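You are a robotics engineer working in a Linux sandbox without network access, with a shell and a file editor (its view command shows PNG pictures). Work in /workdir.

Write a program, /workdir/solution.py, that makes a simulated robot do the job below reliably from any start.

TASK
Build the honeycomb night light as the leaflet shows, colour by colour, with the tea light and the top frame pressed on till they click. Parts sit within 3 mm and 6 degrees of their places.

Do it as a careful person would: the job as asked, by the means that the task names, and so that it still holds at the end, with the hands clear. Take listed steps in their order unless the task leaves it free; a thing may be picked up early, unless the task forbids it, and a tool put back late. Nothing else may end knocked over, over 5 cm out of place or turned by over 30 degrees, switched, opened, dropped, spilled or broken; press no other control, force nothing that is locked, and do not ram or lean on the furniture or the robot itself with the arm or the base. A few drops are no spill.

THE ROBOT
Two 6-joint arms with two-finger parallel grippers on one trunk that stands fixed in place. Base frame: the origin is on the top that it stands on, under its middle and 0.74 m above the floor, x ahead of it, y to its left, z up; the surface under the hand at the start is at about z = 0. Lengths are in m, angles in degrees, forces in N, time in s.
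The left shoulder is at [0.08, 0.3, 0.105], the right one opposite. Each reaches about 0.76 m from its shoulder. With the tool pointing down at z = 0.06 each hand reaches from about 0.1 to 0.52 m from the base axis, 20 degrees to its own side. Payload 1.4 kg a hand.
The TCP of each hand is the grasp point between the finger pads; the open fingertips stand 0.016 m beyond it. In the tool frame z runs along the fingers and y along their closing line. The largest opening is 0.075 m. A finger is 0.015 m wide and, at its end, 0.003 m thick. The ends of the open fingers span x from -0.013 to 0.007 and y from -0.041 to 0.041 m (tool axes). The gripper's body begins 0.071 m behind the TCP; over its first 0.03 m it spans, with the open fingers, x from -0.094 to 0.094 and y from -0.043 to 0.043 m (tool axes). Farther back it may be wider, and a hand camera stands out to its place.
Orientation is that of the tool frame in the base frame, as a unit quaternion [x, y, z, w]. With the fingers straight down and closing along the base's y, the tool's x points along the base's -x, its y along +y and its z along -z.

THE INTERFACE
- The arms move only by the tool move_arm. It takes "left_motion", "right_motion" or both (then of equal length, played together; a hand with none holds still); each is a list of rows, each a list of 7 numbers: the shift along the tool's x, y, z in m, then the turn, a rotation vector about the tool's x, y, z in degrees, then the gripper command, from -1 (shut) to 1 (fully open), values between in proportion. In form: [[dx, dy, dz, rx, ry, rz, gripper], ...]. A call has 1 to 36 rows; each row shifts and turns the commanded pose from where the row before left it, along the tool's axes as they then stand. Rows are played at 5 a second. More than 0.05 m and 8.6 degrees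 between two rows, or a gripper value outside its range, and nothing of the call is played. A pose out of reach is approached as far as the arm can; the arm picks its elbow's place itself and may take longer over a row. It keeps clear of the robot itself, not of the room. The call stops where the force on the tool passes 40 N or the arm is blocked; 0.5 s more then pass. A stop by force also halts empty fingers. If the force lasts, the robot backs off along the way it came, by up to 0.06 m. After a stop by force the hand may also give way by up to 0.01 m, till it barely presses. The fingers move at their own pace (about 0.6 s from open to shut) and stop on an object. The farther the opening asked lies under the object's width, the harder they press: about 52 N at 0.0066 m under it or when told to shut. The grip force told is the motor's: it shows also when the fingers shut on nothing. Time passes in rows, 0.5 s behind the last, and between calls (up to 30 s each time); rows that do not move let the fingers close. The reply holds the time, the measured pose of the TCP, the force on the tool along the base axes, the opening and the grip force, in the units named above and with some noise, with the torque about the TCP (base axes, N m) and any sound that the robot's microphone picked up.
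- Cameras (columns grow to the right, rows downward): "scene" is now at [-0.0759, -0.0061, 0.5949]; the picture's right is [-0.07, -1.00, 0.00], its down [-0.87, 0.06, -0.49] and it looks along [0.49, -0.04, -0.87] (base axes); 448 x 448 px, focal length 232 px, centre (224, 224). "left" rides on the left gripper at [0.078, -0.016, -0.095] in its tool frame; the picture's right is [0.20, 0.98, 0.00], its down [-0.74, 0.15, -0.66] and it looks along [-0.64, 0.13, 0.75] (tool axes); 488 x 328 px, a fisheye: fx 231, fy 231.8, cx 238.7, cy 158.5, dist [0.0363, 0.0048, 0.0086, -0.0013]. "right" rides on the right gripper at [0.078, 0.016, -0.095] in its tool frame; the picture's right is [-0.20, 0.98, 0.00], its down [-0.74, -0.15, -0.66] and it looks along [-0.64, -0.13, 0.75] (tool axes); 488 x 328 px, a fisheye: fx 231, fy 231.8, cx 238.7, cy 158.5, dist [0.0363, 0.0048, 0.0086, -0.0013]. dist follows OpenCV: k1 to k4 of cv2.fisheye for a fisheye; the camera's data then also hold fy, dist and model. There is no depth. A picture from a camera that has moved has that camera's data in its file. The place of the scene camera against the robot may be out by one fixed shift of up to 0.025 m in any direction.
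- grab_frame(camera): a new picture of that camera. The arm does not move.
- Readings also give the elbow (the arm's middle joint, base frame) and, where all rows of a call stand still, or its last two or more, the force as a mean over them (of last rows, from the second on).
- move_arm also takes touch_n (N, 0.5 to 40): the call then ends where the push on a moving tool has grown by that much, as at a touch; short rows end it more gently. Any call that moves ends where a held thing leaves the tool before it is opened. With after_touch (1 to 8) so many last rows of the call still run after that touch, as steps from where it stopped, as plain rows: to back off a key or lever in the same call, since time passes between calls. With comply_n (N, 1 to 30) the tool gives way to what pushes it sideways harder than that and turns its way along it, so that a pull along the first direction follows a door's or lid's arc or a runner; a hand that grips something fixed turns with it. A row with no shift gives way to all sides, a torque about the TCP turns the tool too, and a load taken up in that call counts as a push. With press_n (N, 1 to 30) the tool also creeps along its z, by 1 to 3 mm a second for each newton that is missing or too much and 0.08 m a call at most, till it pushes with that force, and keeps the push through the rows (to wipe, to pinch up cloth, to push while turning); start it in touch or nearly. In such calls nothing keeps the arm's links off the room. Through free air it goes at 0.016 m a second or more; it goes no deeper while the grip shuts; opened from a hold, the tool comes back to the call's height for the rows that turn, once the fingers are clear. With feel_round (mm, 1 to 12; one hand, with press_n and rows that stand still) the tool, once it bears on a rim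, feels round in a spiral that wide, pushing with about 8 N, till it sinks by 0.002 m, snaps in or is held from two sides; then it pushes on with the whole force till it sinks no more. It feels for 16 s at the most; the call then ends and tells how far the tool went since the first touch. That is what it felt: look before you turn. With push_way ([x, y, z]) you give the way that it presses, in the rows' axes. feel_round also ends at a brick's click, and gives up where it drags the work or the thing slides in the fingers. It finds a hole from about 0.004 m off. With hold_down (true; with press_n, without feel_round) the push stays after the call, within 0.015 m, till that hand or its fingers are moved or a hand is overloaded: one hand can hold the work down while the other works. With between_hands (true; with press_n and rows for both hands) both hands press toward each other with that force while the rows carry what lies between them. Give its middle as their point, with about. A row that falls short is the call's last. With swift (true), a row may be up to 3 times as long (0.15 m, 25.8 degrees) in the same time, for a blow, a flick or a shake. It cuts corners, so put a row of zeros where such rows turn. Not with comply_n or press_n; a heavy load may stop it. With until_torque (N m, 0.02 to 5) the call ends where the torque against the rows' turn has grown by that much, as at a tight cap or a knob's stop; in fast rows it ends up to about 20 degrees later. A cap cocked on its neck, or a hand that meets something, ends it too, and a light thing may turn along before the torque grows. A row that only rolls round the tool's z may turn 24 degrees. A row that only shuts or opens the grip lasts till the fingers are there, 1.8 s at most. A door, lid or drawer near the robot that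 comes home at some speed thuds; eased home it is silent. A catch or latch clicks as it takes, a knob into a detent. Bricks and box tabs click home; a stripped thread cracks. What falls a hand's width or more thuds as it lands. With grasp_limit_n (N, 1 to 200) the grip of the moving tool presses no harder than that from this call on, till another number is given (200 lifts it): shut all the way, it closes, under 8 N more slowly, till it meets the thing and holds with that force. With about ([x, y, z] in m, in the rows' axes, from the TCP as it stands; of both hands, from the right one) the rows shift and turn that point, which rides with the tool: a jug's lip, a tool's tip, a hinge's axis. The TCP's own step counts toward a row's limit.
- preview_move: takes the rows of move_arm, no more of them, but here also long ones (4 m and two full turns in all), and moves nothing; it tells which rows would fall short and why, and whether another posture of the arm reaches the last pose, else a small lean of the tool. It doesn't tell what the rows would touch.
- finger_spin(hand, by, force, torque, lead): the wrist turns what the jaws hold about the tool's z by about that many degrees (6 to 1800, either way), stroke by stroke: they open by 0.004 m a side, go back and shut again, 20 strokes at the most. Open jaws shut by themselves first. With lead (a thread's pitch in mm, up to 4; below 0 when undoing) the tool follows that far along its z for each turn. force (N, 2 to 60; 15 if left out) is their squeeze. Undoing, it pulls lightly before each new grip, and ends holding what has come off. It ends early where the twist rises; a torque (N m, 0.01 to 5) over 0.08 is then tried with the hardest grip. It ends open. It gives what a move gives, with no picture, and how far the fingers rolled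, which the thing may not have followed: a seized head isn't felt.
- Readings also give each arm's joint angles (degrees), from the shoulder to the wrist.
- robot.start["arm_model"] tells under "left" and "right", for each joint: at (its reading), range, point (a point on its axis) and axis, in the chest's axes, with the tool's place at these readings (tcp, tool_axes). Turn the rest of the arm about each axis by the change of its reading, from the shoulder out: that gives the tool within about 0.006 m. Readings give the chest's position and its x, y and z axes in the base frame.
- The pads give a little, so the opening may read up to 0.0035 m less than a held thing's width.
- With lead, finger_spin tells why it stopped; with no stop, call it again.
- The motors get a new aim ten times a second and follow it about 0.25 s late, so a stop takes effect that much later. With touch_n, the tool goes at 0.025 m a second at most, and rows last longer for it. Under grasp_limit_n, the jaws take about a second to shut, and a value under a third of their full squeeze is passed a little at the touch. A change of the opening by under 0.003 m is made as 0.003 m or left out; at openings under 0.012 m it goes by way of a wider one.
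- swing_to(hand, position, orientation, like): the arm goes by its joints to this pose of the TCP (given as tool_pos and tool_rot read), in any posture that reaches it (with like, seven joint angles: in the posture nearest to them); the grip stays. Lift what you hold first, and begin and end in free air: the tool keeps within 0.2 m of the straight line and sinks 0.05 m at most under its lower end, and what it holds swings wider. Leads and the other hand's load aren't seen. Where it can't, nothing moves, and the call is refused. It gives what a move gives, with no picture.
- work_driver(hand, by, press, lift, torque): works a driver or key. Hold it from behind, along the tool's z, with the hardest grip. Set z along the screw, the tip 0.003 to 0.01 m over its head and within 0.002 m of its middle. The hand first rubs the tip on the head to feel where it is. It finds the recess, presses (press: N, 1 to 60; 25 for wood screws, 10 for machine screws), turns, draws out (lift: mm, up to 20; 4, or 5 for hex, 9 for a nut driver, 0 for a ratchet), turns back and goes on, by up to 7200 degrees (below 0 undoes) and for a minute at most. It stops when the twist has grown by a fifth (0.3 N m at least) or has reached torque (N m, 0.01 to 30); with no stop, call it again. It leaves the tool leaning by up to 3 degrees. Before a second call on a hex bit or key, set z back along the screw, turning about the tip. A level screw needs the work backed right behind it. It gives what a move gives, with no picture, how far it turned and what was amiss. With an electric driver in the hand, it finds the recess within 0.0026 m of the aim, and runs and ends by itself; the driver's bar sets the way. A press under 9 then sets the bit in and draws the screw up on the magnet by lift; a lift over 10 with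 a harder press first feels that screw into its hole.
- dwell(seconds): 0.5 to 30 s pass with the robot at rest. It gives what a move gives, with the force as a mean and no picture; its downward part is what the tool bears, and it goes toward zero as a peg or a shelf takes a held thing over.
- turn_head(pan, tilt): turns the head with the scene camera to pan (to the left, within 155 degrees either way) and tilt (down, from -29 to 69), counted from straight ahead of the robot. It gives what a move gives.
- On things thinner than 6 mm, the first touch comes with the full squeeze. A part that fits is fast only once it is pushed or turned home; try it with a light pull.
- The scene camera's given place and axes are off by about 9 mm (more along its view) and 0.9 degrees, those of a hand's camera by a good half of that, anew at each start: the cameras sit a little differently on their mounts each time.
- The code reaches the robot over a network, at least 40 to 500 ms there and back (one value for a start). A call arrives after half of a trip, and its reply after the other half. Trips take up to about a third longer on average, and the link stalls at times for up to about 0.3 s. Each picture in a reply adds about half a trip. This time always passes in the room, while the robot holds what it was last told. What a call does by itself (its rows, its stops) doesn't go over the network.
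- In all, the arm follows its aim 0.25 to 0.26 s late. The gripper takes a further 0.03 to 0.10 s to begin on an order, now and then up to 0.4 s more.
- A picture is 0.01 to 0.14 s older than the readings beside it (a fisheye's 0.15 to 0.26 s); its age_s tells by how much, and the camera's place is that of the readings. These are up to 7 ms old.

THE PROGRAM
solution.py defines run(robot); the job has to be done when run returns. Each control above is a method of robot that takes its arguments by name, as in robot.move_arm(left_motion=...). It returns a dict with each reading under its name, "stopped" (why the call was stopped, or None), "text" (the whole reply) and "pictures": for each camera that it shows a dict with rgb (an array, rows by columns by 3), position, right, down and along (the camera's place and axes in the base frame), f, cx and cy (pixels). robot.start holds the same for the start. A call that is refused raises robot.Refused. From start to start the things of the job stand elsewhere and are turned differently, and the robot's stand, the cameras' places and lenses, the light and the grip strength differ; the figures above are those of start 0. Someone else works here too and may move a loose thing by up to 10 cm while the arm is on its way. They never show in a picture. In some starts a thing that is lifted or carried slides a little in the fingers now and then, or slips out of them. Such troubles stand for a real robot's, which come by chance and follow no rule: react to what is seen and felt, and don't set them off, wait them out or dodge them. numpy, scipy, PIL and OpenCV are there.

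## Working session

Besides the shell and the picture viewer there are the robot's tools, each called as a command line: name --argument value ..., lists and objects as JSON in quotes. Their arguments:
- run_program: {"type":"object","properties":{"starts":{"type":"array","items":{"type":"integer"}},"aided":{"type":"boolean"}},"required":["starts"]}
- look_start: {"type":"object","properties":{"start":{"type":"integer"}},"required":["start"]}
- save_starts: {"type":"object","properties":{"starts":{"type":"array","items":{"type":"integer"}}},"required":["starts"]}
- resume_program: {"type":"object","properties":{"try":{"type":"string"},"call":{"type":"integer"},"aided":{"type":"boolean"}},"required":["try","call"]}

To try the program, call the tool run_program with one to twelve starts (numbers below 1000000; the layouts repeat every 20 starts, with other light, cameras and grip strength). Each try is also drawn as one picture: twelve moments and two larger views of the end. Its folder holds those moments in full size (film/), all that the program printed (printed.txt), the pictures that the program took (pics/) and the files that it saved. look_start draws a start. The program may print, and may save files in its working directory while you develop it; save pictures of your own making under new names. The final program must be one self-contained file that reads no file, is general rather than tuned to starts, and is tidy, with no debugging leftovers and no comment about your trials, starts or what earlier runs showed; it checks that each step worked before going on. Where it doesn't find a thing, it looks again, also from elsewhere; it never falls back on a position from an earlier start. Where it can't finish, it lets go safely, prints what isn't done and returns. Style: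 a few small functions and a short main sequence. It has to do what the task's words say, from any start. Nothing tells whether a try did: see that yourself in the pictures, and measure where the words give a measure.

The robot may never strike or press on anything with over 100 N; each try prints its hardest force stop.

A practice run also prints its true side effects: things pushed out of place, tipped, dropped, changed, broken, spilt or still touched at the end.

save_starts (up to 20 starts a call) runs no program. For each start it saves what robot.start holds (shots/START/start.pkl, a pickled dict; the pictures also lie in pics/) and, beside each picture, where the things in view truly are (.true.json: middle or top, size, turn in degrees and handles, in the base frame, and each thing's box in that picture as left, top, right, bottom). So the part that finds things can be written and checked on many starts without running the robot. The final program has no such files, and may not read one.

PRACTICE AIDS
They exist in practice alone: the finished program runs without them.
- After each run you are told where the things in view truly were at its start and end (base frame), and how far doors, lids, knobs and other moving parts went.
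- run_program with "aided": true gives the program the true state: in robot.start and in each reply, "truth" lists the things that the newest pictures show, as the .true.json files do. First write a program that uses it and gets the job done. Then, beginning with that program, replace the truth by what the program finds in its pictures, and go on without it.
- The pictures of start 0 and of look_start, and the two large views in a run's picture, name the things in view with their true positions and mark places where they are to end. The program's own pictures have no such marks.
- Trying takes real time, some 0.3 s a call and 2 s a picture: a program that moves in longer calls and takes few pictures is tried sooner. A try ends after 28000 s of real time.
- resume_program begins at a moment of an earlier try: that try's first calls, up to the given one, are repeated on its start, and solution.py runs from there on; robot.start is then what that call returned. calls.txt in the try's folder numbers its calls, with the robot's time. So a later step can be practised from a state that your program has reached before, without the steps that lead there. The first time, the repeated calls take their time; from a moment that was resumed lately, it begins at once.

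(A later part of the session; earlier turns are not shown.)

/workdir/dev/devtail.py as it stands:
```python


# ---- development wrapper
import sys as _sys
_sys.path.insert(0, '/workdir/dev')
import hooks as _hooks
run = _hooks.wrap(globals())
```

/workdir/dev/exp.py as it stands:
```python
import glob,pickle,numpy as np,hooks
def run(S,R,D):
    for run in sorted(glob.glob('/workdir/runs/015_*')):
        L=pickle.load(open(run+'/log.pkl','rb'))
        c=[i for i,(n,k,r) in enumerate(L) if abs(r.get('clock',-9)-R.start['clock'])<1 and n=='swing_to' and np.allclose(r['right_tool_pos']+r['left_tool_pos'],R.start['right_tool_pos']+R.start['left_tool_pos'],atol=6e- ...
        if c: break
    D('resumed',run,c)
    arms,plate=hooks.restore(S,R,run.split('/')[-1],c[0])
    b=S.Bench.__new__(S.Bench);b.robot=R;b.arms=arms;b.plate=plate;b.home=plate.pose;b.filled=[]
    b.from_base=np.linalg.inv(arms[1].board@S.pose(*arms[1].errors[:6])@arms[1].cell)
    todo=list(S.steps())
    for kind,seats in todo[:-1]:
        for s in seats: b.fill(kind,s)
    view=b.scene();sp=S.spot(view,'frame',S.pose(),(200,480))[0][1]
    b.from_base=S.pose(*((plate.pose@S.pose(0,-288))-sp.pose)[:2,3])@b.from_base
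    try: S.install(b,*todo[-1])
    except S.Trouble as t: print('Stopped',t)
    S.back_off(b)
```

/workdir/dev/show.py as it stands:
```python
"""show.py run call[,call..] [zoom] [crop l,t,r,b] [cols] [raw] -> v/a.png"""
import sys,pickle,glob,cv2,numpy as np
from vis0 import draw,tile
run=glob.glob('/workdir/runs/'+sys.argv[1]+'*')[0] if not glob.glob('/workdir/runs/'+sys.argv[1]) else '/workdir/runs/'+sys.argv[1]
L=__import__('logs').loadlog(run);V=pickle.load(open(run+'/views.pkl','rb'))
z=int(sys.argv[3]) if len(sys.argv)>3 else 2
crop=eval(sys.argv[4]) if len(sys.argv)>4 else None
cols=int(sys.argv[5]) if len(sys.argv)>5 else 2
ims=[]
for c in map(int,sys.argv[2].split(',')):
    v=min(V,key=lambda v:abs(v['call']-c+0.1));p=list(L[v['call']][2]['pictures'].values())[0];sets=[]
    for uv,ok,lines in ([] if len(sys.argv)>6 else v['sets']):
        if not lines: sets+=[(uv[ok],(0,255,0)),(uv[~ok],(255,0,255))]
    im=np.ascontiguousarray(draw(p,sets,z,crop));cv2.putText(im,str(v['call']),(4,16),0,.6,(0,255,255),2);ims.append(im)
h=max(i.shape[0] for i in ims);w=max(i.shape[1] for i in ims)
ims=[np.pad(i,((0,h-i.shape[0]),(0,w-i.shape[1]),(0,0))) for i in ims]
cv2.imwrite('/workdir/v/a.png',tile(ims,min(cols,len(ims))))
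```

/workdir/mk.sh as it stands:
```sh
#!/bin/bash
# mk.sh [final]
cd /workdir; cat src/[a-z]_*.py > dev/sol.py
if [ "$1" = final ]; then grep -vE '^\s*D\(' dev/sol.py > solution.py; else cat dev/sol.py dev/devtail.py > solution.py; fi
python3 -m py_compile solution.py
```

resume_program --try "015_start39" --call 431 --aided true

```text
start 39: the program ran to its end; ended at 1017 s after 85 calls; force stops 0; side effects: none; picture: runs/019_start39/film.png
truly, at the start (base frame, m): dowelled hexagon plate middle [0.362, -0.051, 0.051], turned -90.0 degrees; blue drilled bar middle [0.305, 0.124, 0.031], turned 0.0 degrees; blue drilled bar middle [0.413, -0.176, 0.031], turned 0.0 degrees; blue drilled bar middle [0.416, 0.224, 0.031], turned 0.0 degrees; green drilled bar middle [0.414, 0.074, 0.031], turned 0.0 degrees; green drilled bar middle [0.305, 0.174, 0.031], turned 0.0 degrees; green drilled bar middle [0.302, -0.226, 0.031], turned 0.0 degrees; yellow drilled bar middle [0.306, 0.224, 0.031], turned 0.0 degrees; yellow drilled bar middle [0.412, -0.226, 0.031], turned 0.0 degrees; yellow drilled bar middle [0.415, 0.124, 0.031], turned 0.0 degrees; red drilled bar middle [0.303, -0.176, 0.031], turned 0.0 degrees; red drilled bar middle [0.415, 0.174, 0.031], turned 0.0 degrees; red drilled bar middle [0.304, 0.074, 0.031], turned 0.0 degrees; battery tea light middle [0.344, 0.284, 0.038], turned -90.0 degrees; hexagon top frame middle [0.359, -0.339, 0.032], turned -90.0 degrees; black craft board middle [0.362, -0.051, 0.014], turned -90.0 degrees
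truly, at the end (base frame, m): dowelled hexagon plate middle [0.365, -0.045, 0.051], turned -90.0 degrees; blue drilled bar middle [0.341, -0.004, 0.032], turned 30.0 degrees; blue drilled bar middle [0.412, -0.045, 0.032], turned 90.0 degrees; blue drilled bar middle [0.341, -0.087, 0.032], turned -30.0 degrees; green drilled bar middle [0.317, -0.045, 0.042], turned -90.0 degrees; green drilled bar middle [0.388, -0.004, 0.042], turned -30.0 degrees; green drilled bar middle [0.388, -0.086, 0.042], turned 30.0 degrees; yellow drilled bar middle [0.341, -0.086, 0.052], turned -30.0 degrees; yellow drilled bar middle [0.412, -0.045, 0.052], turned 90.0 degrees; yellow drilled bar middle [0.341, -0.004, 0.052], turned 30.0 degrees; red drilled bar middle [0.388, -0.087, 0.062], turned 30.0 degrees; red drilled bar middle [0.388, -0.004, 0.062], turned -30.0 degrees; red drilled bar middle [0.317, -0.046, 0.062], turned -90.0 degrees; battery tea light middle [0.365, -0.045, 0.046], turned -156.0 degrees; hexagon top frame middle [0.365, -0.045, 0.073], turned -90.0 degrees
```

```bash
cd /workdir; for r in runs/01[789]_*; do echo == $r; grep -v "track\|steer\|  plate" $r/dbg.txt | cut -c1-170; done
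```

```text
== runs/017_start20
#0 resumed /workdir/runs/015_start20 [375]
#2 scene frame [(0.91, [-10.0, -298.0])]
#2 costs [[0.0]] 0 0
#4 measure frame [  -0.11 -298.02    8.00   -0.01    0.00   -0.04] [(180, 81), (45, 44), (17, 28), (17, 25)]
#4 measure frame [  -0.08 -298.01    8.00   -0.22   -0.08 -120.14] [(176, 80), (176, 80), (176, 80), (176, 80), (176, 80), (44, 40), (43, 42), (41, 39)]
#4 plan right lean 7 31.0 heading 30 30
#12   closed gap 15.2 [ 0.00  0.85  0.63  1.19  0.31  0.12]
#13 SLIP frame [  0.97 -53.42 105.60   0.66  -0.78  -0.76]
#15 TROUBLE simulated slip
#21   seated 0.29 [-0.05  0.03 -0.37 -0.01 -1.05 -0.01] [-0.21 -0.22  0.28]
#24 scene frame [(0.31, [22.0, -56.0])]
#26 measure frame [ 24.01 -46.87   8.00   0.00  -0.00  -3.00] [(19, 35), (11, 31), (10, 27), (3, 19)]
#26 measure frame [  1.03 -55.24  48.76  25.60  -1.90   5.48] [(166, 93), (166, 93), (166, 93), (166, 93), (166, 93), (166, 93), (166, 93), (27, 34)]
#28 costs [[0.0]] 0 0
#30 measure frame [ 18.33 -53.66   8.00  -0.00  -0.00   3.35] [(15, 31), (13, 28), (12, 25), (10, 28)]
#30 measure frame [   1.04  -55.42   49.04   17.21   25.48 -112.10] [(201, 85), (201, 85), (52, 41), (33, 33), (33, 33), (22, 28), (18, 33), (16, 27)]
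#30 plan right lean 7 24.0 heading -27 -30
#39   closed gap 15.0 [ 0.26  0.46 -0.66 -0.18  0.77 -0.16]
#41   over [-1.03 -1.21 58.91 -0.13  0.87 -0.01]
#43   hover 1.4 [-0.85  1.21  6.31  0.59  1.07 -0.10]
#50   hover 0.5 [-0.26 -0.14  6.64  0.12  0.96 -0.26]
#52   dipped [ 0.26 -0.31 -9.33 -0.68 -1.53 -0.40]
#56   seated 0.72 [-0.22 -0.07  1.82  0.03  0.19  0.04] [ 0.10 -0.42 -0.01]
#80 TEXT 840.2 ['heard: snap']
#80    press True 16 [-0.3, -0.8, 11.7] [ 0.97 -1.34 -2.51]
#85   seated 0.79 [ 0.07 -0.05  0.57 -0.20  0.07 -0.01] [ 0.02 -0.82 -0.00]
#90 end real 294s cpu 21s
== runs/018_start20
#0 resumed /workdir/runs/015_start20 [375]
#2 scene frame [(0.91, [-10.0, -298.0])]
#2 costs [[0.0]] 0 0
#4 measure frame [  -0.04 -297.98    8.00   -0.01    0.00   -0.02] [(194, 84), (54, 48), (23, 32), (16, 25)]
#4 measure frame [   0.00 -297.99    7.96   -0.27   -0.07 -120.13] [(191, 83), (191, 83), (191, 83), (191, 83), (191, 83), (47, 41), (44, 40), (44, 40)]
#4 plan right lean 7 31.0 heading 30 30
#12   closed gap 15.2 [ 0.57  0.74 -0.09  0.85  0.23  0.02]
#13 SLIP frame [   3.68 -100.03  106.31    0.37   -0.54   -0.42]
#15 TROUBLE simulated slip
#21   seated 0.37 [-0.03  0.02 -0.84  0.55 -1.34  0.04] [-0.22 -0.36  0.22]
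#24 scene frame [(0.37, [6.0, -92.0])]
#26 measure frame [  4.26 -93.91   0.00   0.00  -0.00 -62.18] [(14, 32), (13, 28), (11, 25), (10, 24)]
#26 measure frame [  1.83 -94.51  28.74  25.84 -12.40  -1.67] [(149, 91), (149, 91), (149, 91), (149, 91), (108, 87), (47, 52), (47, 52), (46, 52)]
#28 costs [[0.0]] 0 0
#30 measure frame [ 15.31 -95.54  -0.00  -0.00   0.00 -11.88] [(11, 21), (11, 19), (8, 18), (7, 15)]
#30 measure frame [  1.79 -94.87  28.71  26.14 -12.62  -1.57] [(220, 90), (219, 89), (219, 89), (217, 89), (217, 89), (217, 89), (98, 63), (88, 59)]
#30 plan right lean 7 31.0 heading -32 -30
#41   closed gap 15.0 [ 0.83  0.51  3.89  1.58  1.65  0.19]
#43   over [ 0.36  0.77 58.28 -0.05  0.37 -0.16]
#45   hover 0.5 [ 0.45  0.65  6.34  0.73 -0.69  0.08]
#47   dipped [-0.14 -0.12 -8.42 -0.79  1.26 -0.21]
#51   seated 0.78 [ 0.14 -0.04  2.00  0.11  0.04 -0.19] [ 0.04 -0.13  0.46]
#76 TEXT 838.7 ['heard: snap']
#76    press True 16 [-0.8, -0.7, 11.2] [ 0.75 -0.71 -2.93]
#81   seated 0.81 [-0.01  0.01  0.65  0.07  0.13  0.00] [-0.07 -0.75  0.39]
#86 end real 345s cpu 22s
== runs/019_start39
#0 resumed /workdir/runs/015_start39 [431]
#2 scene frame [(0.9, [6.0, -310.0])]
#2 costs [[0.0]] 0 0
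#4 measure frame [  -0.07 -318.10    8.00   -0.00    0.00   -0.04] [(168, 83), (46, 45), (18, 28), (16, 26)]
#4 measure frame [  -0.04 -318.16    7.91   -0.12    0.05   -0.08] [(169, 83), (169, 83), (169, 83), (169, 83), (169, 83), (169, 83), (168, 83), (45, 44)]
#4 plan right lean 7 31.0 heading 30 30
#11   closed gap 15.2 [ 0.60  0.59  1.00  0.96 -0.24 -0.37]
#12 TEXT 875.1 ['stopped in row 6 (right hand): the held thing left the tool; the commanded pose is now the measured one']
#12 TROUBLE the right arm stopped: stopped in row 6 (right hand): the held thing left the tool; the commanded pose is now the measured one
#18   seated 0.27 [ 0.00  0.06 -1.30  0.88 -1.27  0.00] [-0.05 -0.27  0.02]
#21 scene frame [(0.89, [8.0, -292.0])]
#21 costs [[1.0]] 0 0
#23 measure frame [   4.52 -298.87    8.00   -0.01    0.00    0.32] [(35, 38), (34, 38), (34, 38), (22, 31)]
#23 measure frame [   4.49 -300.16    4.96   -5.58   -3.23 -120.96] [(169, 82), (169, 82), (169, 82), (69, 56), (53, 47), (48, 44), (42, 41), (42, 41)]
#23 plan right lean 7 31.0 heading 29 30
#31   closed gap 14.8 [ 0.40  0.47  1.42  0.20 -0.03  0.02]
#33   over [-0.56 -1.47 58.65  1.32  2.75  0.17]
#35   hover 1.0 [-1.10  0.01  3.77  0.39  1.10  0.31]
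#42   hover 0.6 [-0.11  0.51  4.26  0.68  0.94 -0.13]
#44   dipped [ 0.09  0.28 -6.27  0.21 -0.53 -0.15]
#48   seated 0.74 [-0.15  0.08  2.14  0.03 -0.03 -0.12] [-0.18 -0.25 -0.15]
#53 look left True jump [-1.56  5.07 -1.09]
#75 TEXT 996.2 ['heard: snap']
#75    press True 16 [0.2, 0.9, 12.6] [-2.34  0.29 -4.51]
#80   seated 0.76 [ 0.03  0.08  0.53 -0.07  0.14  0.05] [-0.32 -0.54  0.05]
#85 end real 270s cpu 13s
```

```bash
cd /workdir && rm dev/exp.py && echo '{"light":[0.4,0.2,0.9],"bar":[0.12,0.2,0.9],"frame":[0.6,0.25,0.9],"most":3}' > dev/slip.json && ./mk.sh
```

```text
(no output)
```

run_program --starts '[41,43,46,48,49,50,53,55,56,58]' --aided true

```text
start 41: the program ran to its end; ended at 1487 s after 868 calls; force stops 0; side effects: none; picture: runs/020_start41/film.png
truly, at the start (base frame, m): dowelled hexagon plate middle [0.343, 0.005, 0.051], turned -91.0 degrees; blue drilled bar middle [0.288, 0.18, 0.031], turned -1.0 degrees; blue drilled bar middle [0.393, -0.121, 0.031], turned -1.0 degrees; blue drilled bar middle [0.399, 0.279, 0.031], turned -1.0 degrees; green drilled bar middle [0.397, 0.129, 0.031], turned -1.0 degrees; green drilled bar middle [0.289, 0.23, 0.031], turned -1.0 degrees; green drilled bar middle [0.282, -0.169, 0.031], turned -1.0 degrees; yellow drilled bar middle [0.289, 0.28, 0.031], turned -1.0 degrees; yellow drilled bar middle [0.392, -0.171, 0.031], turned -1.0 degrees; yellow drilled bar middle [0.398, 0.179, 0.031], turned -1.0 degrees; red drilled bar middle [0.283, -0.119, 0.031], turned -1.0 degrees; red drilled bar middle [0.399, 0.229, 0.031], turned -1.0 degrees; red drilled bar middle [0.287, 0.13, 0.031], turned -1.0 degrees; battery tea light middle [0.328, 0.34, 0.038],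 turned -91.0 degrees; hexagon top frame middle [0.339, -0.283, 0.032], turned -91.0 degrees; black craft board middle [0.343, 0.005, 0.014], turned -91.0 degrees
truly, at the end (base frame, m): dowelled hexagon plate middle [0.351, 0.004, 0.051], turned -89.0 degrees; blue drilled bar middle [0.327, 0.045, 0.032], turned 31.0 degrees; blue drilled bar middle [0.398, 0.004, 0.032], turned 91.0 degrees; blue drilled bar middle [0.328, -0.037, 0.032], turned -29.0 degrees; green drilled bar middle [0.303, 0.004, 0.042], turned -89.0 degrees; green drilled bar middle [0.374, 0.045, 0.042], turned -30.0 degrees; green drilled bar middle [0.375, -0.037, 0.042], turned 31.0 degrees; yellow drilled bar middle [0.327, -0.037, 0.052], turned -29.0 degrees; yellow drilled bar middle [0.398, 0.004, 0.052], turned 91.0 degrees; yellow drilled bar middle [0.327, 0.044, 0.052], turned 30.0 degrees; red drilled bar middle [0.375, -0.037, 0.062], turned 31.0 degrees; red drilled bar middle [0.303, 0.004, 0.062], turned -90.0 degrees; red drilled bar middle [0.374, 0.045, 0.062], turned -30.0 degrees; battery tea light middle [0.351, 0.004, 0.046], turned -122.0 degrees; hexagon top frame middle [0.351, 0.004, 0.073], turned -89.0 degrees

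start 43: the program ran to its end; ended at 792 s after 443 calls; force stops 0; side effects: none; picture: runs/020_start43/film.png
truly, at the start (base frame, m): dowelled hexagon plate middle [0.368, -0.013, 0.051], turned -91.0 degrees; blue drilled bar middle [0.314, 0.164, 0.031], turned -1.0 degrees; blue drilled bar middle [0.417, -0.139, 0.031], turned -1.0 degrees; blue drilled bar middle [0.426, 0.261, 0.031], turned -1.0 degrees; green drilled bar middle [0.423, 0.111, 0.031], turned -1.0 degrees; green drilled bar middle [0.315, 0.214, 0.031], turned -1.0 degrees; green drilled bar middle [0.306, -0.186, 0.031], turned -1.0 degrees; yellow drilled bar middle [0.316, 0.264, 0.031], turned -1.0 degrees; yellow drilled bar middle [0.416, -0.189, 0.031], turned -1.0 degrees; yellow drilled bar middle [0.424, 0.161, 0.031], turned -1.0 degrees; red drilled bar middle [0.307, -0.136, 0.031], turned -1.0 degrees; red drilled bar middle [0.425, 0.211, 0.031], turned -1.0 degrees; red drilled bar middle [0.313, 0.114, 0.031], turned -1.0 degrees; battery tea light middle [0.355, 0.323, 0.038], turned -91.0 degrees; hexagon top frame middle [0.362, -0.301, 0.032], turned -91.0 degrees; black craft board middle [0.368, -0.013, 0.014], turned -91.0 degrees
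truly, at the end (base frame, m): dowelled hexagon plate middle [0.366, -0.012, 0.051], turned -92.0 degrees; blue drilled bar middle [0.344, 0.029, 0.032], turned 28.0 degrees; blue drilled bar middle [0.414, -0.014, 0.032], turned 88.0 degrees; blue drilled bar middle [0.342, -0.053, 0.032], turned -32.0 degrees; green drilled bar middle [0.319, -0.011, 0.042], turned -92.0 degrees; green drilled bar middle [0.392, 0.027, 0.042], turned -32.0 degrees; green drilled bar middle [0.389, -0.054, 0.042], turned 28.0 degrees; yellow drilled bar middle [0.341, -0.053, 0.052], turned -32.0 degrees; yellow drilled bar middle [0.414, -0.014, 0.052], turned 88.0 degrees; yellow drilled bar middle [0.345, 0.03, 0.052], turned 28.0 degrees; red drilled bar middle [0.389, -0.054, 0.062], turned 28.0 degrees; red drilled bar middle [0.392, 0.028, 0.062], turned -32.0 degrees; red drilled bar middle [0.319, -0.01, 0.062], turned -92.0 degrees; battery tea light middle [0.366, -0.012, 0.046], turned -175.0 degrees; hexagon top frame middle [0.366, -0.012, 0.073], turned -92.0 degrees

start 46: the program ran to its end; ended at 888 s after 523 calls; force stops 0; side effects: none; picture: runs/020_start46/film.png
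truly, at the start (base frame, m): dowelled hexagon plate middle [0.341, -0.04, 0.051], turned -92.0 degrees; blue drilled bar middle [0.29, 0.137, 0.031], turned -2.0 degrees; blue drilled bar middle [0.387, -0.167, 0.031], turned -2.0 degrees; blue drilled bar middle [0.404, 0.232, 0.031], turned -2.0 degrees; green drilled bar middle [0.398, 0.082, 0.031], turned -2.0 degrees; green drilled bar middle [0.292, 0.187, 0.031], turned -2.0 degrees; green drilled bar middle [0.275, -0.213, 0.031], turned -2.0 degrees; yellow drilled bar middle [0.294, 0.237, 0.031], turned -2.0 degrees; yellow drilled bar middle [0.385, -0.217, 0.031], turned -2.0 degrees; yellow drilled bar middle [0.4, 0.132, 0.031], turned -2.0 degrees; red drilled bar middle [0.278, -0.163, 0.031], turned -2.0 degrees; red drilled bar middle [0.402, 0.182, 0.031], turned -2.0 degrees; red drilled bar middle [0.288, 0.087, 0.031], turned -2.0 degrees; battery tea light middle [0.335, 0.295, 0.038], turned -92.0 degrees; hexagon top frame middle [0.329, -0.328, 0.032], turned -92.0 degrees; black craft board middle [0.341, -0.04, 0.014], turned -92.0 degrees
truly, at the end (base frame, m): dowelled hexagon plate middle [0.34, -0.085, 0.051], turned -92.0 degrees; blue drilled bar middle [0.318, -0.043, 0.032], turned 28.0 degrees; blue drilled bar middle [0.388, -0.086, 0.032], turned 88.0 degrees; blue drilled bar middle [0.316, -0.125, 0.032], turned -32.0 degrees; green drilled bar middle [0.293, -0.083, 0.042], turned -92.0 degrees; green drilled bar middle [0.366, -0.044, 0.042], turned -32.0 degrees; green drilled bar middle [0.363, -0.126, 0.042], turned 28.0 degrees; yellow drilled bar middle [0.318, -0.043, 0.052], turned 28.0 degrees; yellow drilled bar middle [0.388, -0.086, 0.052], turned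 89.0 degrees; yellow drilled bar middle [0.316, -0.125, 0.052], turned -32.0 degrees; red drilled bar middle [0.363, -0.126, 0.062], turned 28.0 degrees; red drilled bar middle [0.293, -0.083, 0.062], turned -92.0 degrees; red drilled bar middle [0.366, -0.044, 0.062], turned -32.0 degrees; battery tea light middle [0.34, -0.085, 0.046], turned -144.0 degrees; hexagon top frame middle [0.34, -0.085, 0.073], turned -92.0 degrees

start 48: the program ran to its end; ended at 956 s after 560 calls; force stops 0; side effects: none; picture: runs/020_start48/film.png
truly, at the start (base frame, m): dowelled hexagon plate middle [0.355, -0.044, 0.051], turned -88.0 degrees; blue drilled bar middle [0.291, 0.129, 0.031], turned 2.0 degrees; blue drilled bar middle [0.411, -0.167, 0.031], turned 2.0 degrees; blue drilled bar middle [0.397, 0.233, 0.031], turned 2.0 degrees; green drilled bar middle [0.402, 0.083, 0.031], turned 2.0 degrees; green drilled bar middle [0.289, 0.179, 0.031], turned 2.0 degrees; green drilled bar middle [0.303, -0.221, 0.031], turned 2.0 degrees; yellow drilled bar middle [0.287, 0.229, 0.031], turned 2.0 degrees; yellow drilled bar middle [0.413, -0.217, 0.031], turned 2.0 degrees; yellow drilled bar middle [0.401, 0.133, 0.031], turned 2.0 degrees; red drilled bar middle [0.301, -0.171, 0.031], turned 2.0 degrees; red drilled bar middle [0.399, 0.183, 0.031], turned 2.0 degrees; red drilled bar middle [0.292, 0.079, 0.031], turned 2.0 degrees; battery tea light middle [0.323, 0.29, 0.038], turned -88.0 degrees; hexagon top frame middle [0.365, -0.332, 0.032], turned -88.0 degrees; black craft board middle [0.355, -0.044, 0.014], turned -88.0 degrees
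truly, at the end (base frame, m): dowelled hexagon plate middle [0.354, -0.044, 0.051], turned -88.0 degrees; blue drilled bar middle [0.329, -0.004, 0.032], turned 32.0 degrees; blue drilled bar middle [0.401, -0.043, 0.032], turned 91.0 degrees; blue drilled bar middle [0.331, -0.085, 0.032], turned -28.0 degrees; green drilled bar middle [0.307, -0.045, 0.042], turned -88.0 degrees; green drilled bar middle [0.377, -0.002, 0.042], turned -28.0 degrees; green drilled bar middle [0.379, -0.084, 0.042], turned 32.0 degrees; yellow drilled bar middle [0.329, -0.003, 0.052], turned 32.0 degrees; yellow drilled bar middle [0.402, -0.042, 0.052], turned 92.0 degrees; yellow drilled bar middle [0.331, -0.086, 0.052], turned -28.0 degrees; red drilled bar middle [0.379, -0.084, 0.062], turned 32.0 degrees; red drilled bar middle [0.377, -0.002, 0.062], turned -28.0 degrees; red drilled bar middle [0.306, -0.045, 0.062], turned -88.0 degrees; battery tea light middle [0.354, -0.044, 0.046], turned -154.0 degrees; hexagon top frame middle [0.354, -0.044, 0.073], turned 152.0 degrees

start 49: the program ran to its end; ended at 691 s after 278 calls; force stops 0; side effects: none; picture: runs/020_start49/film.png
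truly, at the start (base frame, m): dowelled hexagon plate middle [0.339, -0.025, 0.051], turned -93.0 degrees; blue drilled bar middle [0.292, 0.153, 0.031], turned -3.0 degrees; blue drilled bar middle [0.384, -0.153, 0.031], turned -3.0 degrees; blue drilled bar middle [0.407, 0.246, 0.031], turned -3.0 degrees; green drilled bar middle [0.398, 0.097, 0.031], turned -3.0 degrees; green drilled bar middle [0.294, 0.203, 0.031], turned -3.0 degrees; green drilled bar middle [0.271, -0.197, 0.031], turned -3.0 degrees; yellow drilled bar middle [0.297, 0.253, 0.031], turned -3.0 degrees; yellow drilled bar middle [0.381, -0.203, 0.031], turned -3.0 degrees; yellow drilled bar middle [0.401, 0.147, 0.031], turned -3.0 degrees; red drilled bar middle [0.274, -0.147, 0.031], turned -3.0 degrees; red drilled bar middle [0.404, 0.197, 0.031], turned -3.0 degrees; red drilled bar middle [0.289, 0.103, 0.031], turned -3.0 degrees; battery tea light middle [0.339, 0.31, 0.038], turned -93.0 degrees; hexagon top frame middle [0.323, -0.313, 0.032], turned -93.0 degrees; black craft board middle [0.339, -0.025, 0.014], turned -93.0 degrees
truly, at the end (base frame, m): dowelled hexagon plate middle [0.338, -0.045, 0.051], turned -93.0 degrees; blue drilled bar middle [0.292, 0.153, 0.031], turned -3.0 degrees; blue drilled bar middle [0.384, -0.153, 0.031], turned -3.0 degrees; blue drilled bar middle [0.407, 0.246, 0.031], turned -3.0 degrees; green drilled bar middle [0.398, 0.097, 0.031], turned -3.0 degrees; green drilled bar middle [0.294, 0.203, 0.031], turned -3.0 degrees; green drilled bar middle [0.271, -0.197, 0.031], turned -3.0 degrees; yellow drilled bar middle [0.297, 0.253, 0.031], turned -3.0 degrees; yellow drilled bar middle [0.381, -0.203, 0.031], turned -3.0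 degrees; yellow drilled bar middle [0.401, 0.147, 0.031], turned -3.0 degrees; red drilled bar middle [0.274, -0.147, 0.031], turned -3.0 degrees; red drilled bar middle [0.404, 0.197, 0.031], turned -3.0 degrees; red drilled bar middle [0.289, 0.103, 0.031], turned -3.0 degrees; battery tea light middle [0.326, -0.007, 0.048], turned -142.0 degrees; hexagon top frame middle [0.323, -0.313, 0.032], turned -93.0 degrees
Stopped: the light part is not where it was seen. Not done: 1 light, 3 blue, 3 green, 3 yellow, 3 red, 1 frame

start 50: the program ran to its end; ended at 1302 s after 659 calls; force stops 0; side effects: none; picture: runs/020_start50/film.png
truly, at the start (base frame, m): dowelled hexagon plate middle [0.306, -0.065, 0.051], turned -91.0 degrees; blue drilled bar middle [0.251, 0.111, 0.031], turned -1.0 degrees; blue drilled bar middle [0.356, -0.19, 0.031], turned -1.0 degrees; blue drilled bar middle [0.362, 0.209, 0.031], turned -1.0 degrees; green drilled bar middle [0.36, 0.059, 0.031], turned -1.0 degrees; green drilled bar middle [0.252, 0.161, 0.031], turned -1.0 degrees; green drilled bar middle [0.246, -0.239, 0.031], turned -1.0 degrees; yellow drilled bar middle [0.252, 0.211, 0.031], turned -1.0 degrees; yellow drilled bar middle [0.356, -0.24, 0.031], turned -1.0 degrees; yellow drilled bar middle [0.361, 0.109, 0.031], turned -1.0 degrees; red drilled bar middle [0.246, -0.189, 0.031], turned -1.0 degrees; red drilled bar middle [0.362, 0.159, 0.031], turned -1.0 degrees; red drilled bar middle [0.25, 0.061, 0.031], turned -1.0 degrees; battery tea light middle [0.291, 0.271, 0.038], turned -91.0 degrees; hexagon top frame middle [0.302, -0.353, 0.032], turned -91.0 degrees; black craft board middle [0.306, -0.065, 0.014],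 turned -91.0 degrees
truly, at the end (base frame, m): dowelled hexagon plate middle [0.304, -0.066, 0.051], turned -90.0 degrees; blue drilled bar middle [0.281, -0.107, 0.032], turned -30.0 degrees; blue drilled bar middle [0.352, -0.066, 0.032], turned 90.0 degrees; blue drilled bar middle [0.281, -0.024, 0.032], turned 30.0 degrees; green drilled bar middle [0.328, -0.024, 0.042], turned -30.0 degrees; green drilled bar middle [0.257, -0.065, 0.042], turned -90.0 degrees; green drilled bar middle [0.328, -0.106, 0.042], turned 30.0 degrees; yellow drilled bar middle [0.28, -0.107, 0.052], turned -30.0 degrees; yellow drilled bar middle [0.352, -0.066, 0.052], turned 90.0 degrees; yellow drilled bar middle [0.281, -0.024, 0.052], turned 30.0 degrees; red drilled bar middle [0.328, -0.107, 0.062], turned 30.0 degrees; red drilled bar middle [0.328, -0.024, 0.062], turned -30.0 degrees; red drilled bar middle [0.257, -0.066, 0.062], turned -90.0 degrees; battery tea light middle [0.304, -0.066, 0.046], turned -149.0 degrees; hexagon top frame middle [0.304, -0.066, 0.073], turned -90.0 degrees

start 53: the program ran to its end; ended at 881 s after 522 calls; force stops 0; side effects: none; picture: runs/020_start53/film.png
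truly, at the start (base frame, m): dowelled hexagon plate middle [0.356, -0.042, 0.051], turned -93.0 degrees; blue drilled bar middle [0.306, 0.136, 0.031], turned -3.0 degrees; blue drilled bar middle [0.402, -0.169, 0.031], turned -3.0 degrees; blue drilled bar middle [0.42, 0.231, 0.031], turned -3.0 degrees; green drilled bar middle [0.413, 0.081, 0.031], turned -3.0 degrees; green drilled bar middle [0.308, 0.186, 0.031], turned -3.0 degrees; green drilled bar middle [0.29, -0.214, 0.031], turned -3.0 degrees; yellow drilled bar middle [0.31, 0.236, 0.031], turned -3.0 degrees; yellow drilled bar middle [0.4, -0.219, 0.031], turned -3.0 degrees; yellow drilled bar middle [0.416, 0.131, 0.031], turned -3.0 degrees; red drilled bar middle [0.292, -0.164, 0.031], turned -3.0 degrees; red drilled bar middle [0.418, 0.181, 0.031], turned -3.0 degrees; red drilled bar middle [0.303, 0.086, 0.031], turned -3.0 degrees; battery tea light middle [0.351, 0.294, 0.038], turned -93.0 degrees; hexagon top frame middle [0.343, -0.329, 0.032], turned -93.0 degrees; black craft board middle [0.356, -0.042, 0.014], turned -93.0 degrees
truly, at the end (base frame, m): dowelled hexagon plate middle [0.353, -0.04, 0.051], turned -92.0 degrees; blue drilled bar middle [0.331, 0.002, 0.032], turned 28.0 degrees; blue drilled bar middle [0.401, -0.042, 0.032], turned 88.0 degrees; blue drilled bar middle [0.328, -0.08, 0.032], turned -32.0 degrees; green drilled bar middle [0.306, -0.038, 0.042], turned -92.0 degrees; green drilled bar middle [0.379, 0.0, 0.042], turned -32.0 degrees; green drilled bar middle [0.376, -0.082, 0.042], turned 28.0 degrees; yellow drilled bar middle [0.328, -0.08, 0.052], turned -32.0 degrees; yellow drilled bar middle [0.401, -0.042, 0.052], turned 88.0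 degrees; yellow drilled bar middle [0.331, 0.002, 0.052], turned 28.0 degrees; red drilled bar middle [0.376, -0.082, 0.062], turned 28.0 degrees; red drilled bar middle [0.379, 0.0, 0.062], turned -32.0 degrees; red drilled bar middle [0.306, -0.038, 0.062], turned -92.0 degrees; battery tea light middle [0.353, -0.04, 0.046], turned -57.0 degrees; hexagon top frame middle [0.353, -0.04, 0.073], turned -92.0 degrees

start 55: the program ran to its end; ended at 1329 s after 746 calls; force stops 0; side effects: none; picture: runs/020_start55/film.png
truly, at the start (base frame, m): dowelled hexagon plate middle [0.34, 0.007, 0.051], turned -91.0 degrees; blue drilled bar middle [0.286, 0.183, 0.031], turned -1.0 degrees; blue drilled bar middle [0.39, -0.119, 0.031], turned -1.0 degrees; blue drilled bar middle [0.398, 0.281, 0.031], turned -1.0 degrees; green drilled bar middle [0.395, 0.131, 0.031], turned -1.0 degrees; green drilled bar middle [0.287, 0.233, 0.031], turned -1.0 degrees; green drilled bar middle [0.279, -0.167, 0.031], turned -1.0 degrees; yellow drilled bar middle [0.288, 0.283, 0.031], turned -1.0 degrees; yellow drilled bar middle [0.389, -0.169, 0.031], turned -1.0 degrees; yellow drilled bar middle [0.396, 0.181, 0.031], turned -1.0 degrees; red drilled bar middle [0.28, -0.117, 0.031], turned -1.0 degrees; red drilled bar middle [0.397, 0.231, 0.031], turned -1.0 degrees; red drilled bar middle [0.285, 0.133, 0.031], turned -1.0 degrees; battery tea light middle [0.327, 0.343, 0.038], turned -91.0 degrees; hexagon top frame middle [0.335, -0.281, 0.032], turned -91.0 degrees; black craft board middle [0.34, 0.007, 0.014], turned -91.0 degrees
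truly, at the end (base frame, m): dowelled hexagon plate middle [0.341, 0.007, 0.051], turned -89.0 degrees; blue drilled bar middle [0.316, 0.047, 0.032], turned 32.0 degrees; blue drilled bar middle [0.388, 0.009, 0.032], turned 91.0 degrees; blue drilled bar middle [0.318, -0.035, 0.032], turned -29.0 degrees; green drilled bar middle [0.293, 0.005, 0.042], turned -89.0 degrees; green drilled bar middle [0.364, 0.049, 0.042], turned -28.0 degrees; green drilled bar middle [0.365, -0.033, 0.042], turned 31.0 degrees; yellow drilled bar middle [0.389, 0.008, 0.052], turned -89.0 degrees; yellow drilled bar middle [0.318, -0.034, 0.052], turned -28.0 degrees; yellow drilled bar middle [0.316, 0.047, 0.052], turned 31.0 degrees; red drilled bar middle [0.366, -0.033, 0.062], turned 31.0 degrees; red drilled bar middle [0.364, 0.049, 0.062], turned -29.0 degrees; red drilled bar middle [0.293, 0.006, 0.062], turned -88.0 degrees; battery tea light middle [0.341, 0.007, 0.046], turned -161.0 degrees; hexagon top frame middle [0.341, 0.007, 0.073], turned -89.0 degrees

start 56: the program ran to its end; ended at 850 s after 515 calls; force stops 0; side effects: none; picture: runs/020_start56/film.png
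truly, at the start (base frame, m): dowelled hexagon plate middle [0.346, -0.046, 0.051], turned -89.0 degrees; blue drilled bar middle [0.286, 0.128, 0.031], turned 1.0 degrees; blue drilled bar middle [0.4, -0.171, 0.031], turned 1.0 degrees; blue drilled bar middle [0.395, 0.229, 0.031], turned 1.0 degrees; green drilled bar middle [0.397, 0.079, 0.031], turned 1.0 degrees; green drilled bar middle [0.286, 0.178, 0.031], turned 1.0 degrees; green drilled bar middle [0.29, -0.222, 0.031], turned 1.0 degrees; yellow drilled bar middle [0.285, 0.228, 0.031], turned 1.0 degrees; yellow drilled bar middle [0.4, -0.221, 0.031], turned 1.0 degrees; yellow drilled bar middle [0.396, 0.129, 0.031], turned 1.0 degrees; red drilled bar middle [0.29, -0.172, 0.031], turned 1.0 degrees; red drilled bar middle [0.396, 0.179, 0.031], turned 1.0 degrees; red drilled bar middle [0.287, 0.078, 0.031], turned 1.0 degrees; battery tea light middle [0.322, 0.288, 0.038], turned -89.0 degrees; hexagon top frame middle [0.349, -0.334, 0.032], turned -89.0 degrees; black craft board middle [0.346, -0.046, 0.014], turned -89.0 degrees
truly, at the end (base frame, m): dowelled hexagon plate middle [0.346, -0.047, 0.051], turned -89.0 degrees; blue drilled bar middle [0.322, -0.007, 0.032], turned 31.0 degrees; blue drilled bar middle [0.394, -0.046, 0.032], turned 91.0 degrees; blue drilled bar middle [0.323, -0.089, 0.032], turned -29.0 degrees; green drilled bar middle [0.299, -0.049, 0.042], turned -89.0 degrees; green drilled bar middle [0.369, -0.006, 0.042], turned -29.0 degrees; green drilled bar middle [0.371, -0.088, 0.042], turned 31.0 degrees; yellow drilled bar middle [0.323, -0.089, 0.052], turned -29.0 degrees; yellow drilled bar middle [0.394, -0.047, 0.052], turned 91.0 degrees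; yellow drilled bar middle [0.322, -0.007, 0.052], turned 31.0 degrees; red drilled bar middle [0.371, -0.088, 0.062], turned 31.0 degrees; red drilled bar middle [0.369, -0.006, 0.062], turned -29.0 degrees; red drilled bar middle [0.298, -0.048, 0.062], turned -89.0 degrees; battery tea light middle [0.346, -0.047, 0.046], turned 174.0 degrees; hexagon top frame middle [0.346, -0.047, 0.073], turned -89.0 degrees

start 58: the program ran to its end; ended at 942 s after 584 calls; force stops 0; side effects: none; picture: runs/020_start58/film.png
truly, at the start (base frame, m): dowelled hexagon plate middle [0.339, -0.01, 0.051], turned -91.0 degrees; blue drilled bar middle [0.283, 0.165, 0.031], turned -1.0 degrees; blue drilled bar middle [0.39, -0.136, 0.031], turned -1.0 degrees; blue drilled bar middle [0.395, 0.264, 0.031], turned -1.0 degrees; green drilled bar middle [0.393, 0.114, 0.031], turned -1.0 degrees; green drilled bar middle [0.284, 0.215, 0.031], turned -1.0 degrees; green drilled bar middle [0.279, -0.185, 0.031], turned -1.0 degrees; yellow drilled bar middle [0.285, 0.265, 0.031], turned -1.0 degrees; yellow drilled bar middle [0.389, -0.186, 0.031], turned -1.0 degrees; yellow drilled bar middle [0.393, 0.164, 0.031], turned -1.0 degrees; red drilled bar middle [0.28, -0.135, 0.031], turned -1.0 degrees; red drilled bar middle [0.394, 0.214, 0.031], turned -1.0 degrees; red drilled bar middle [0.283, 0.115, 0.031], turned -1.0 degrees; battery tea light middle [0.323, 0.325, 0.038], turned -91.0 degrees; hexagon top frame middle [0.335, -0.298, 0.032], turned -91.0 degrees; black craft board middle [0.339, -0.01, 0.014], turned -91.0 degrees
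truly, at the end (base frame, m): dowelled hexagon plate middle [0.337, -0.01, 0.051], turned -90.0 degrees; blue drilled bar middle [0.385, -0.011, 0.032], turned -90.0 degrees; blue drilled bar middle [0.314, 0.031, 0.032], turned 30.0 degrees; blue drilled bar middle [0.314, -0.051, 0.032], turned -30.0 degrees; green drilled bar middle [0.29, -0.011, 0.042], turned -90.0 degrees; green drilled bar middle [0.361, 0.031, 0.042], turned -30.0 degrees; green drilled bar middle [0.361, -0.051, 0.042], turned 30.0 degrees; yellow drilled bar middle [0.385, -0.01, 0.052], turned -91.0 degrees; yellow drilled bar middle [0.314, 0.031, 0.052], turned 30.0 degrees; yellow drilled bar middle [0.314, -0.052, 0.052], turned -30.0 degrees; red drilled bar middle [0.361, -0.052, 0.062], turned 30.0 degrees; red drilled bar middle [0.362, 0.031, 0.062], turned -30.0 degrees; red drilled bar middle [0.29, -0.01, 0.062], turned -90.0 degrees; battery tea light middle [0.337, -0.01, 0.046], turned -158.0 degrees; hexagon top frame middle [0.337, -0.01, 0.073], turned -90.0 degrees
```

```bash
cd /workdir; for r in runs/020_*; do echo == $r; grep -E "SLIP|TROUBLE|TEXT" $r/dbg.txt | grep -v "simulated\|snap" | cut -c1-110; done
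```

```text
== runs/020_start41
#36 TROUBLE the light part is not where it was seen
#196 SLIP green [ -34.25 -107.08   76.36    0.14    0.17    3.28]
#254 TROUBLE the green part does not go home
#310 TROUBLE the fingers do not line up with the green part
#330 TROUBLE the fingers do not line up with the green part
#358 TROUBLE the grip missed the green part
#382 TROUBLE the grip missed the green part
#406 TROUBLE the grip missed the green part
#434 TROUBLE the grip missed the green part
#454 TROUBLE the fingers do not line up with the green part
#474 TROUBLE the fingers do not line up with the green part
#605 SLIP red [ 33.27 127.30  77.09  -0.08  -0.09  -4.97]
#626 SLIP red [ 34.64 115.44  76.95   0.14  -0.91  -9.75]
#715 TROUBLE the fingers do not line up with the red part
#743 TROUBLE the red bar stood on its edge
#763 TROUBLE the grip missed the red part
#779 TROUBLE the red bar stood on its edge
== runs/020_start43
== runs/020_start46
#162 SLIP green [-17.24  61.15  76.36  -0.11   0.23 -19.81]
#293 SLIP yellow [-55.83 170.49  63.10   0.08  -0.47  -1.09]
#453 SLIP frame [ -12.18 -270.67   92.93   -0.22   -0.52   -0.05]
== runs/020_start48
#388 SLIP red [-58.23 113.59  77.74   0.54   0.67 -14.44]
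#445 SLIP frame [   4.04 -103.35  106.22    0.54   -0.79    0.11]
#472 SLIP frame [  2.34 -39.07 116.46  12.01   6.10  -2.14]
== runs/020_start49
#48 SLIP light [-23.45  46.80  77.47  -0.37  -1.02 -40.05]
#79 TROUBLE the light part is not where it was seen
#98 TROUBLE the light part is not where it was seen
#125 TROUBLE the light part is not where it was seen
#142 TROUBLE the light part is not where it was seen
#169 TROUBLE the light part is not where it was seen
#194 TROUBLE the light part is not where it was seen
#223 TROUBLE the light part is not where it was seen
#248 TROUBLE the light part is not where it was seen
#275 TROUBLE the light part is not where it was seen
== runs/020_start50
#36 TROUBLE the light part is not where it was seen
#144 SLIP blue [ -4.10 109.18  76.90   0.26   0.62   4.72]
#172 TROUBLE the blue bar stood on its edge
#198 TROUBLE the fingers do not line up with the blue part
#299 SLIP green [-56.12 137.26  70.29   0.16  -0.30  -0.46]
#328 TROUBLE the grip missed the green part
#360 TROUBLE the grip missed the green part
#387 TROUBLE the grip missed the green part
#592 TEXT 1169.9 ['stopped in row 5 (right hand): the held thing left the tool; the commanded pose is now the 
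#592 TROUBLE the right arm stopped: stopped in row 5 (right hand): the held thing left the tool; the commanded
== runs/020_start53
#45 SLIP light [-24.87  41.48  76.38  -0.32  -0.85 -40.95]
#193 SLIP green [ -34.52 -101.23   77.26   -0.07    0.03   11.87]
#344 SLIP yellow [ 22.53 -74.27  76.74  -0.73   1.81  44.10]
== runs/020_start55
#45 SLIP light [ -2.20   9.53  78.43  -0.11  -0.42 -75.70]
#76 TROUBLE the light part is not where it was seen
#105 TROUBLE the right arm cannot take the light part to its place
#138 TROUBLE no light part is to be seen
#171 TROUBLE no light part is to be seen
#204 TROUBLE no light part is to be seen
#237 TROUBLE no light part is to be seen
#270 TROUBLE no light part is to be seen
== runs/020_start56
#36 TROUBLE the light part is not where it was seen
#53 SLIP light [   1.63   21.83   74.86   -0.28   -5.16 -105.28]
#310 SLIP yellow [ 45.82 -15.79  77.04  -0.75   2.05  70.93]
#337 SLIP yellow [  28.71   -4.53   56.61   -0.08  -18.53 -112.79]
== runs/020_start58
#235 SLIP yellow [-39.39 192.97  58.82  -0.59  -0.56  -1.37]
#322 TROUBLE the fingers do not line up with the yellow part
#342 TROUBLE the fingers do not line up with the yellow part
#366 TROUBLE the fingers do not line up with the yellow part
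#386 TROUBLE the fingers do not line up with the yellow part
#406 TROUBLE the fingers do not line up with the yellow part
```

```bash
cd /workdir && awk -F'[# ]' '$2>=48 && $2<=100' runs/020_start49/dbg.txt | grep -v "track" | cut -c1-190;  awk -F'[# ]' '$2>=45 && $2<=112 || $2>=270 && $2<=310' runs/020_start55/dbg.txt | grep -v "track" | cut -c1-190; python3 dev/moves.py 020_start49 40 100;  python3 dev/moves.py 020_start55 40 300; python3 dev/show.py 020_start49 56,79 2 "(60,0,430,300)" 2 raw; cp v/a.png v/b.png;  python3 dev/show.py 020_start55 53,76 2 "(60,0,430,300)" 2 raw; python3 -c "
import cv2,numpy as np
cv2.imwrite('v/a.png',cv2.resize(np.vstack([cv2.imread('v/b.png'),cv2.imread('v/a.png')]),None,fx=.75,fy=.75))"
```

```text
#48 SLIP light [-23.45  46.80  77.47  -0.37  -1.02 -40.05]
#50 TROUBLE simulated slip
#56     plate 0.93 [-20.00  10.80  -0.32]
#56   seated 0.33 [-0.01  0.02  4.02 -0.17 -0.43 -0.00] [ 0.05  0.70 -0.26]
#59 scene light []
#61 measure light [145.78 354.81   0.00   0.00   0.00  -1.43] [(2, 42)]
#61 measure light [205.44 375.65 -83.43   9.30  -7.20  -6.14] [(3, 39), (2, 47), (2, 38), (2, 34), (2, 33), (1, 32), (0, 13), (0, 10)]
#65 measure light [143.19  84.73  -0.00  -0.00  -0.00  -0.50] [(2, 43)]
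#65 measure light [154.53  64.14 -42.32   9.30 -13.74 -16.89] [(2, 43), (2, 36), (1, 29), (0, 21), (0, 15), (0, 13), (0, 12), (0, 0)]
#67 measure light [166.00 156.00   0.00   0.00   0.00  -0.50] [(0, 0)]
#67 measure light [230.80 144.34 -74.50  17.77  24.09  34.26] [(7, 76), (7, 65), (5, 67), (5, 65), (5, 65), (4, 55), (4, 55), (4, 53)]
#73 measure light [211.15 -49.27  -0.00  -0.00  -0.00  -1.35] [(4, 32)]
#73 measure light [165.89 -40.88  48.06 103.95  11.65  21.40] [(19, 60), (16, 54), (15, 54), (14, 62), (14, 54), (13, 50), (13, 50), (12, 50)]
#75 measure light [20.42 87.95  0.00  0.00  0.00 -3.58] [(2, 30)]
#75 measure light [-31.74  43.08  10.04  -8.04  -2.12   5.03] [(28, 76), (27, 76), (27, 75), (20, 65), (19, 70), (15, 55), (14, 59), (13, 50)]
#77 costs [[0.0]] 0 0
#79 measure light [ 0.78 65.35 -0.00  0.00  0.00 10.11] [(3, 32)]
#79 measure light [-42.34  32.90  31.70   1.71 -12.03 -22.17] [(15, 52), (14, 52), (13, 64), (13, 48), (13, 48), (12, 45), (11, 44), (9, 46)]
#79 TROUBLE the light part is not where it was seen
#83     plate 0.92 [-19.98  10.79  -0.31]
#83   seated 0.27 [-0.02  0.03  4.00 -0.83 -0.53 -0.00] [ 0.08  0.69 -0.25]
#86 scene light []
#88 measure light [145.86 358.02   0.00  -0.00   0.00  -0.50] [(1, 33)]
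#88 measure light [151.15 351.06 -46.22  11.08  -2.83 -19.91] [(1, 31), (1, 27), (1, 25), (1, 24), (0, 21), (0, 8), (0, 0), (0, 0)]
#92 measure light [143.13  83.19  -0.00   0.00  -0.00  -0.50] [(1, 34)]
#92 measure light [ 45.52 115.30  76.02 -38.72 -29.90 -43.08] [(4, 55), (2, 43), (2, 38), (1, 27), (0, 25), (0, 22), (0, 18), (0, 17)]
#94 measure light [156.00 158.00   0.00   0.00   0.00  -0.50] [(0, 0)]
#94 measure light [151.04 149.41   0.26 -82.74   8.89  -0.45] [(11, 86), (8, 66), (8, 66), (7, 77), (7, 65), (6, 70), (6, 62), (4, 51)]
#96 costs [[3.0]] 0 0
#98 TROUBLE the light part is not where it was seen
#45 SLIP light [ -2.20   9.53  78.43  -0.11  -0.42 -75.70]
#47 TROUBLE simulated slip
#53     plate 0.92 [-0.15 -9.76 -0.10]
#53   seated 0.24 [ 0.02 -0.01  4.26  0.46  0.32 -0.00] [-0.01 -0.03  0.10]
#56 scene light []
#60 measure light [202.41 155.29  -0.00   0.00  -0.00   2.76] [(9, 50)]
#60 measure light [204.94 121.37 -35.87   0.06  44.56  -0.26] [(14, 71), (9, 46), (8, 41), (7, 56), (7, 48), (7, 47), (7, 47), (7, 42)]
#60 measure light [267.74 109.68  -0.00   0.00   0.00   3.09] [(3, 31)]
#60 measure light [126.28 177.89  72.67 -28.22 -55.90 -13.29] [(8, 53), (6, 40), (5, 45), (5, 39), (5, 36), (5, 33), (4, 40), (4, 35)]
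#72 measure light [49.06 66.71  0.00  0.00 -0.00 -0.51] [(1, 22)]
#72 measure light [  3.69  15.03  24.60  61.23 -40.27 -26.36] [(32, 88), (12, 56), (11, 52), (8, 71), (8, 68), (8, 65), (7, 34), (6, 54)]
#74 costs [[0.0]] 0 0
#76 look right False jump [ 0.00  0.00  0.00]
#76 TROUBLE the light part is not where it was seen
#80     plate 0.93 [-0.13 -9.81 -0.11]
#80   seated 0.27 [-0.01  0.00  4.02 -0.05 -0.39  0.00] [ 0.02 -0.08  0.09]
#83 scene light []
#87 measure light [200.40 149.80  -0.00   0.00  -0.00   0.27] [(4, 35)]
#87 measure light [230.51 155.23  -8.98   7.78 -22.63  35.38] [(15, 63), (14, 67), (13, 65), (9, 43), (8, 48), (7, 58), (7, 51), (7, 47)]
#87 measure light [269.65 111.41  -0.00  -0.00   0.00  -1.48] [(5, 40)]
#87 measure light [ 194.07  162.37   37.05 -103.54   74.96   -2.76] [(13, 54), (11, 59), (11, 51), (9, 54), (7, 43), (7, 41), (5, 48), (5, 38)]
#101 measure light [20.26 58.49 -0.00  0.00 -0.00 -4.61] [(4, 38)]
#101 measure light [  1.29  12.91  14.15   6.51  -3.72 -30.64] [(26, 70), (23, 82), (22, 80), (22, 66), (19, 70), (19, 57), (18, 68), (16, 58)]
#103 costs [[0.0]] 0 0
#105 measure light [28.19 53.79 -0.00 -0.00  0.00 -0.51] [(3, 33)]
#105 measure light [ -0.19  11.37  31.56 156.46  88.82   0.61] [(56, 94), (22, 78), (21, 75), (20, 62), (19, 61), (18, 73), (18, 56), (16, 80)]
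#105 TROUBLE the right arm cannot take the light part to its place
#109     plate 0.95 [-0.09 -9.76 -0.15]
#109   seated 0.29 [-0.01  0.01  3.80 -0.29 -0.37 -0.00] [ 0.05 -0.02  0.04]
#112 scene light []
#270 TROUBLE no light part is to be seen
#274     plate 0.94 [-0.14 -9.80 -0.10]
#274   seated 0.30 [ 0.00 -0.00  3.81  0.09  0.01 -0.00] [ 0.00 -0.06  0.10]
#277 scene light []
#281 measure light [202.20 155.08   0.00  -0.00   0.00   0.30] [(10, 50)]
#281 measure light [ 169.46  163.68   14.42   36.03   17.32   96.61] [(13, 65), (12, 67), (12, 49), (10, 44), (9, 51), (9, 39), (8, 52), (8, 37)]
#281 measure light [268.84 111.41  -0.00  -0.00   0.00  -1.27] [(4, 39)]
#281 measure light [ 185.57  159.65   77.96   20.50   16.70   43.25] [(12, 57), (10, 56), (9, 57), (9, 42), (8, 36), (5, 41), (5, 39), (4, 41)]
#295 measure light [20.37 58.78 -0.00  0.00 -0.00 -5.48] [(6, 45)]
#295 measure light [   0.42   11.24   23.84   39.76   34.63 -130.53] [(21, 79), (20, 73), (18, 75), (18, 69), (18, 66), (17, 72), (17, 69), (16, 66)]
#297 costs [[0.0]] 0 0
#299 measure light [155.71 129.33   0.00   0.00   0.00  -0.21] [(7, 48)]
#299 measure light [ 78.95  26.34  45.48  -7.90 -79.89  91.66] [(11, 58), (10, 46), (9, 49), (9, 45), (8, 46), (8, 36), (7, 43), (6, 44)]
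#299 measure light [ 14.94  28.65   0.00   0.00   0.00   4.77] [(7, 45)]
#299 measure light [ 0.08 10.93 12.38  0.31 -0.99 34.07] [(45, 89), (25, 75), (13, 46), (9, 46), (9, 41), (8, 39), (8, 35), (7, 35)]
#299 plan right lean 7 45.0 heading 124 120
#304     steer 1 [-0.36 -1.10  0.00]
#308   closed gap 35.2 [-2.20  0.64 -1.34  0.55  1.10  2.48]
#310     plate 0.91 [ -1.47 -10.53   1.10]
#310   over [ 1.17  2.31 70.77  1.51 -2.18 -2.39]
== /workdir/runs/020_start49
49 95.8 battery tea light [ 339   12  115 -132    1] -> [ 328   11   49 -143   10]  [[-3.8, 4.3, -2.4]]
== /workdir/runs/020_start55
46 93.3 battery tea light [ 340   28  117 -167    1] -> [ 340   28   51 -167    0]  [[-3.4, 2.8, -2.5]]
```

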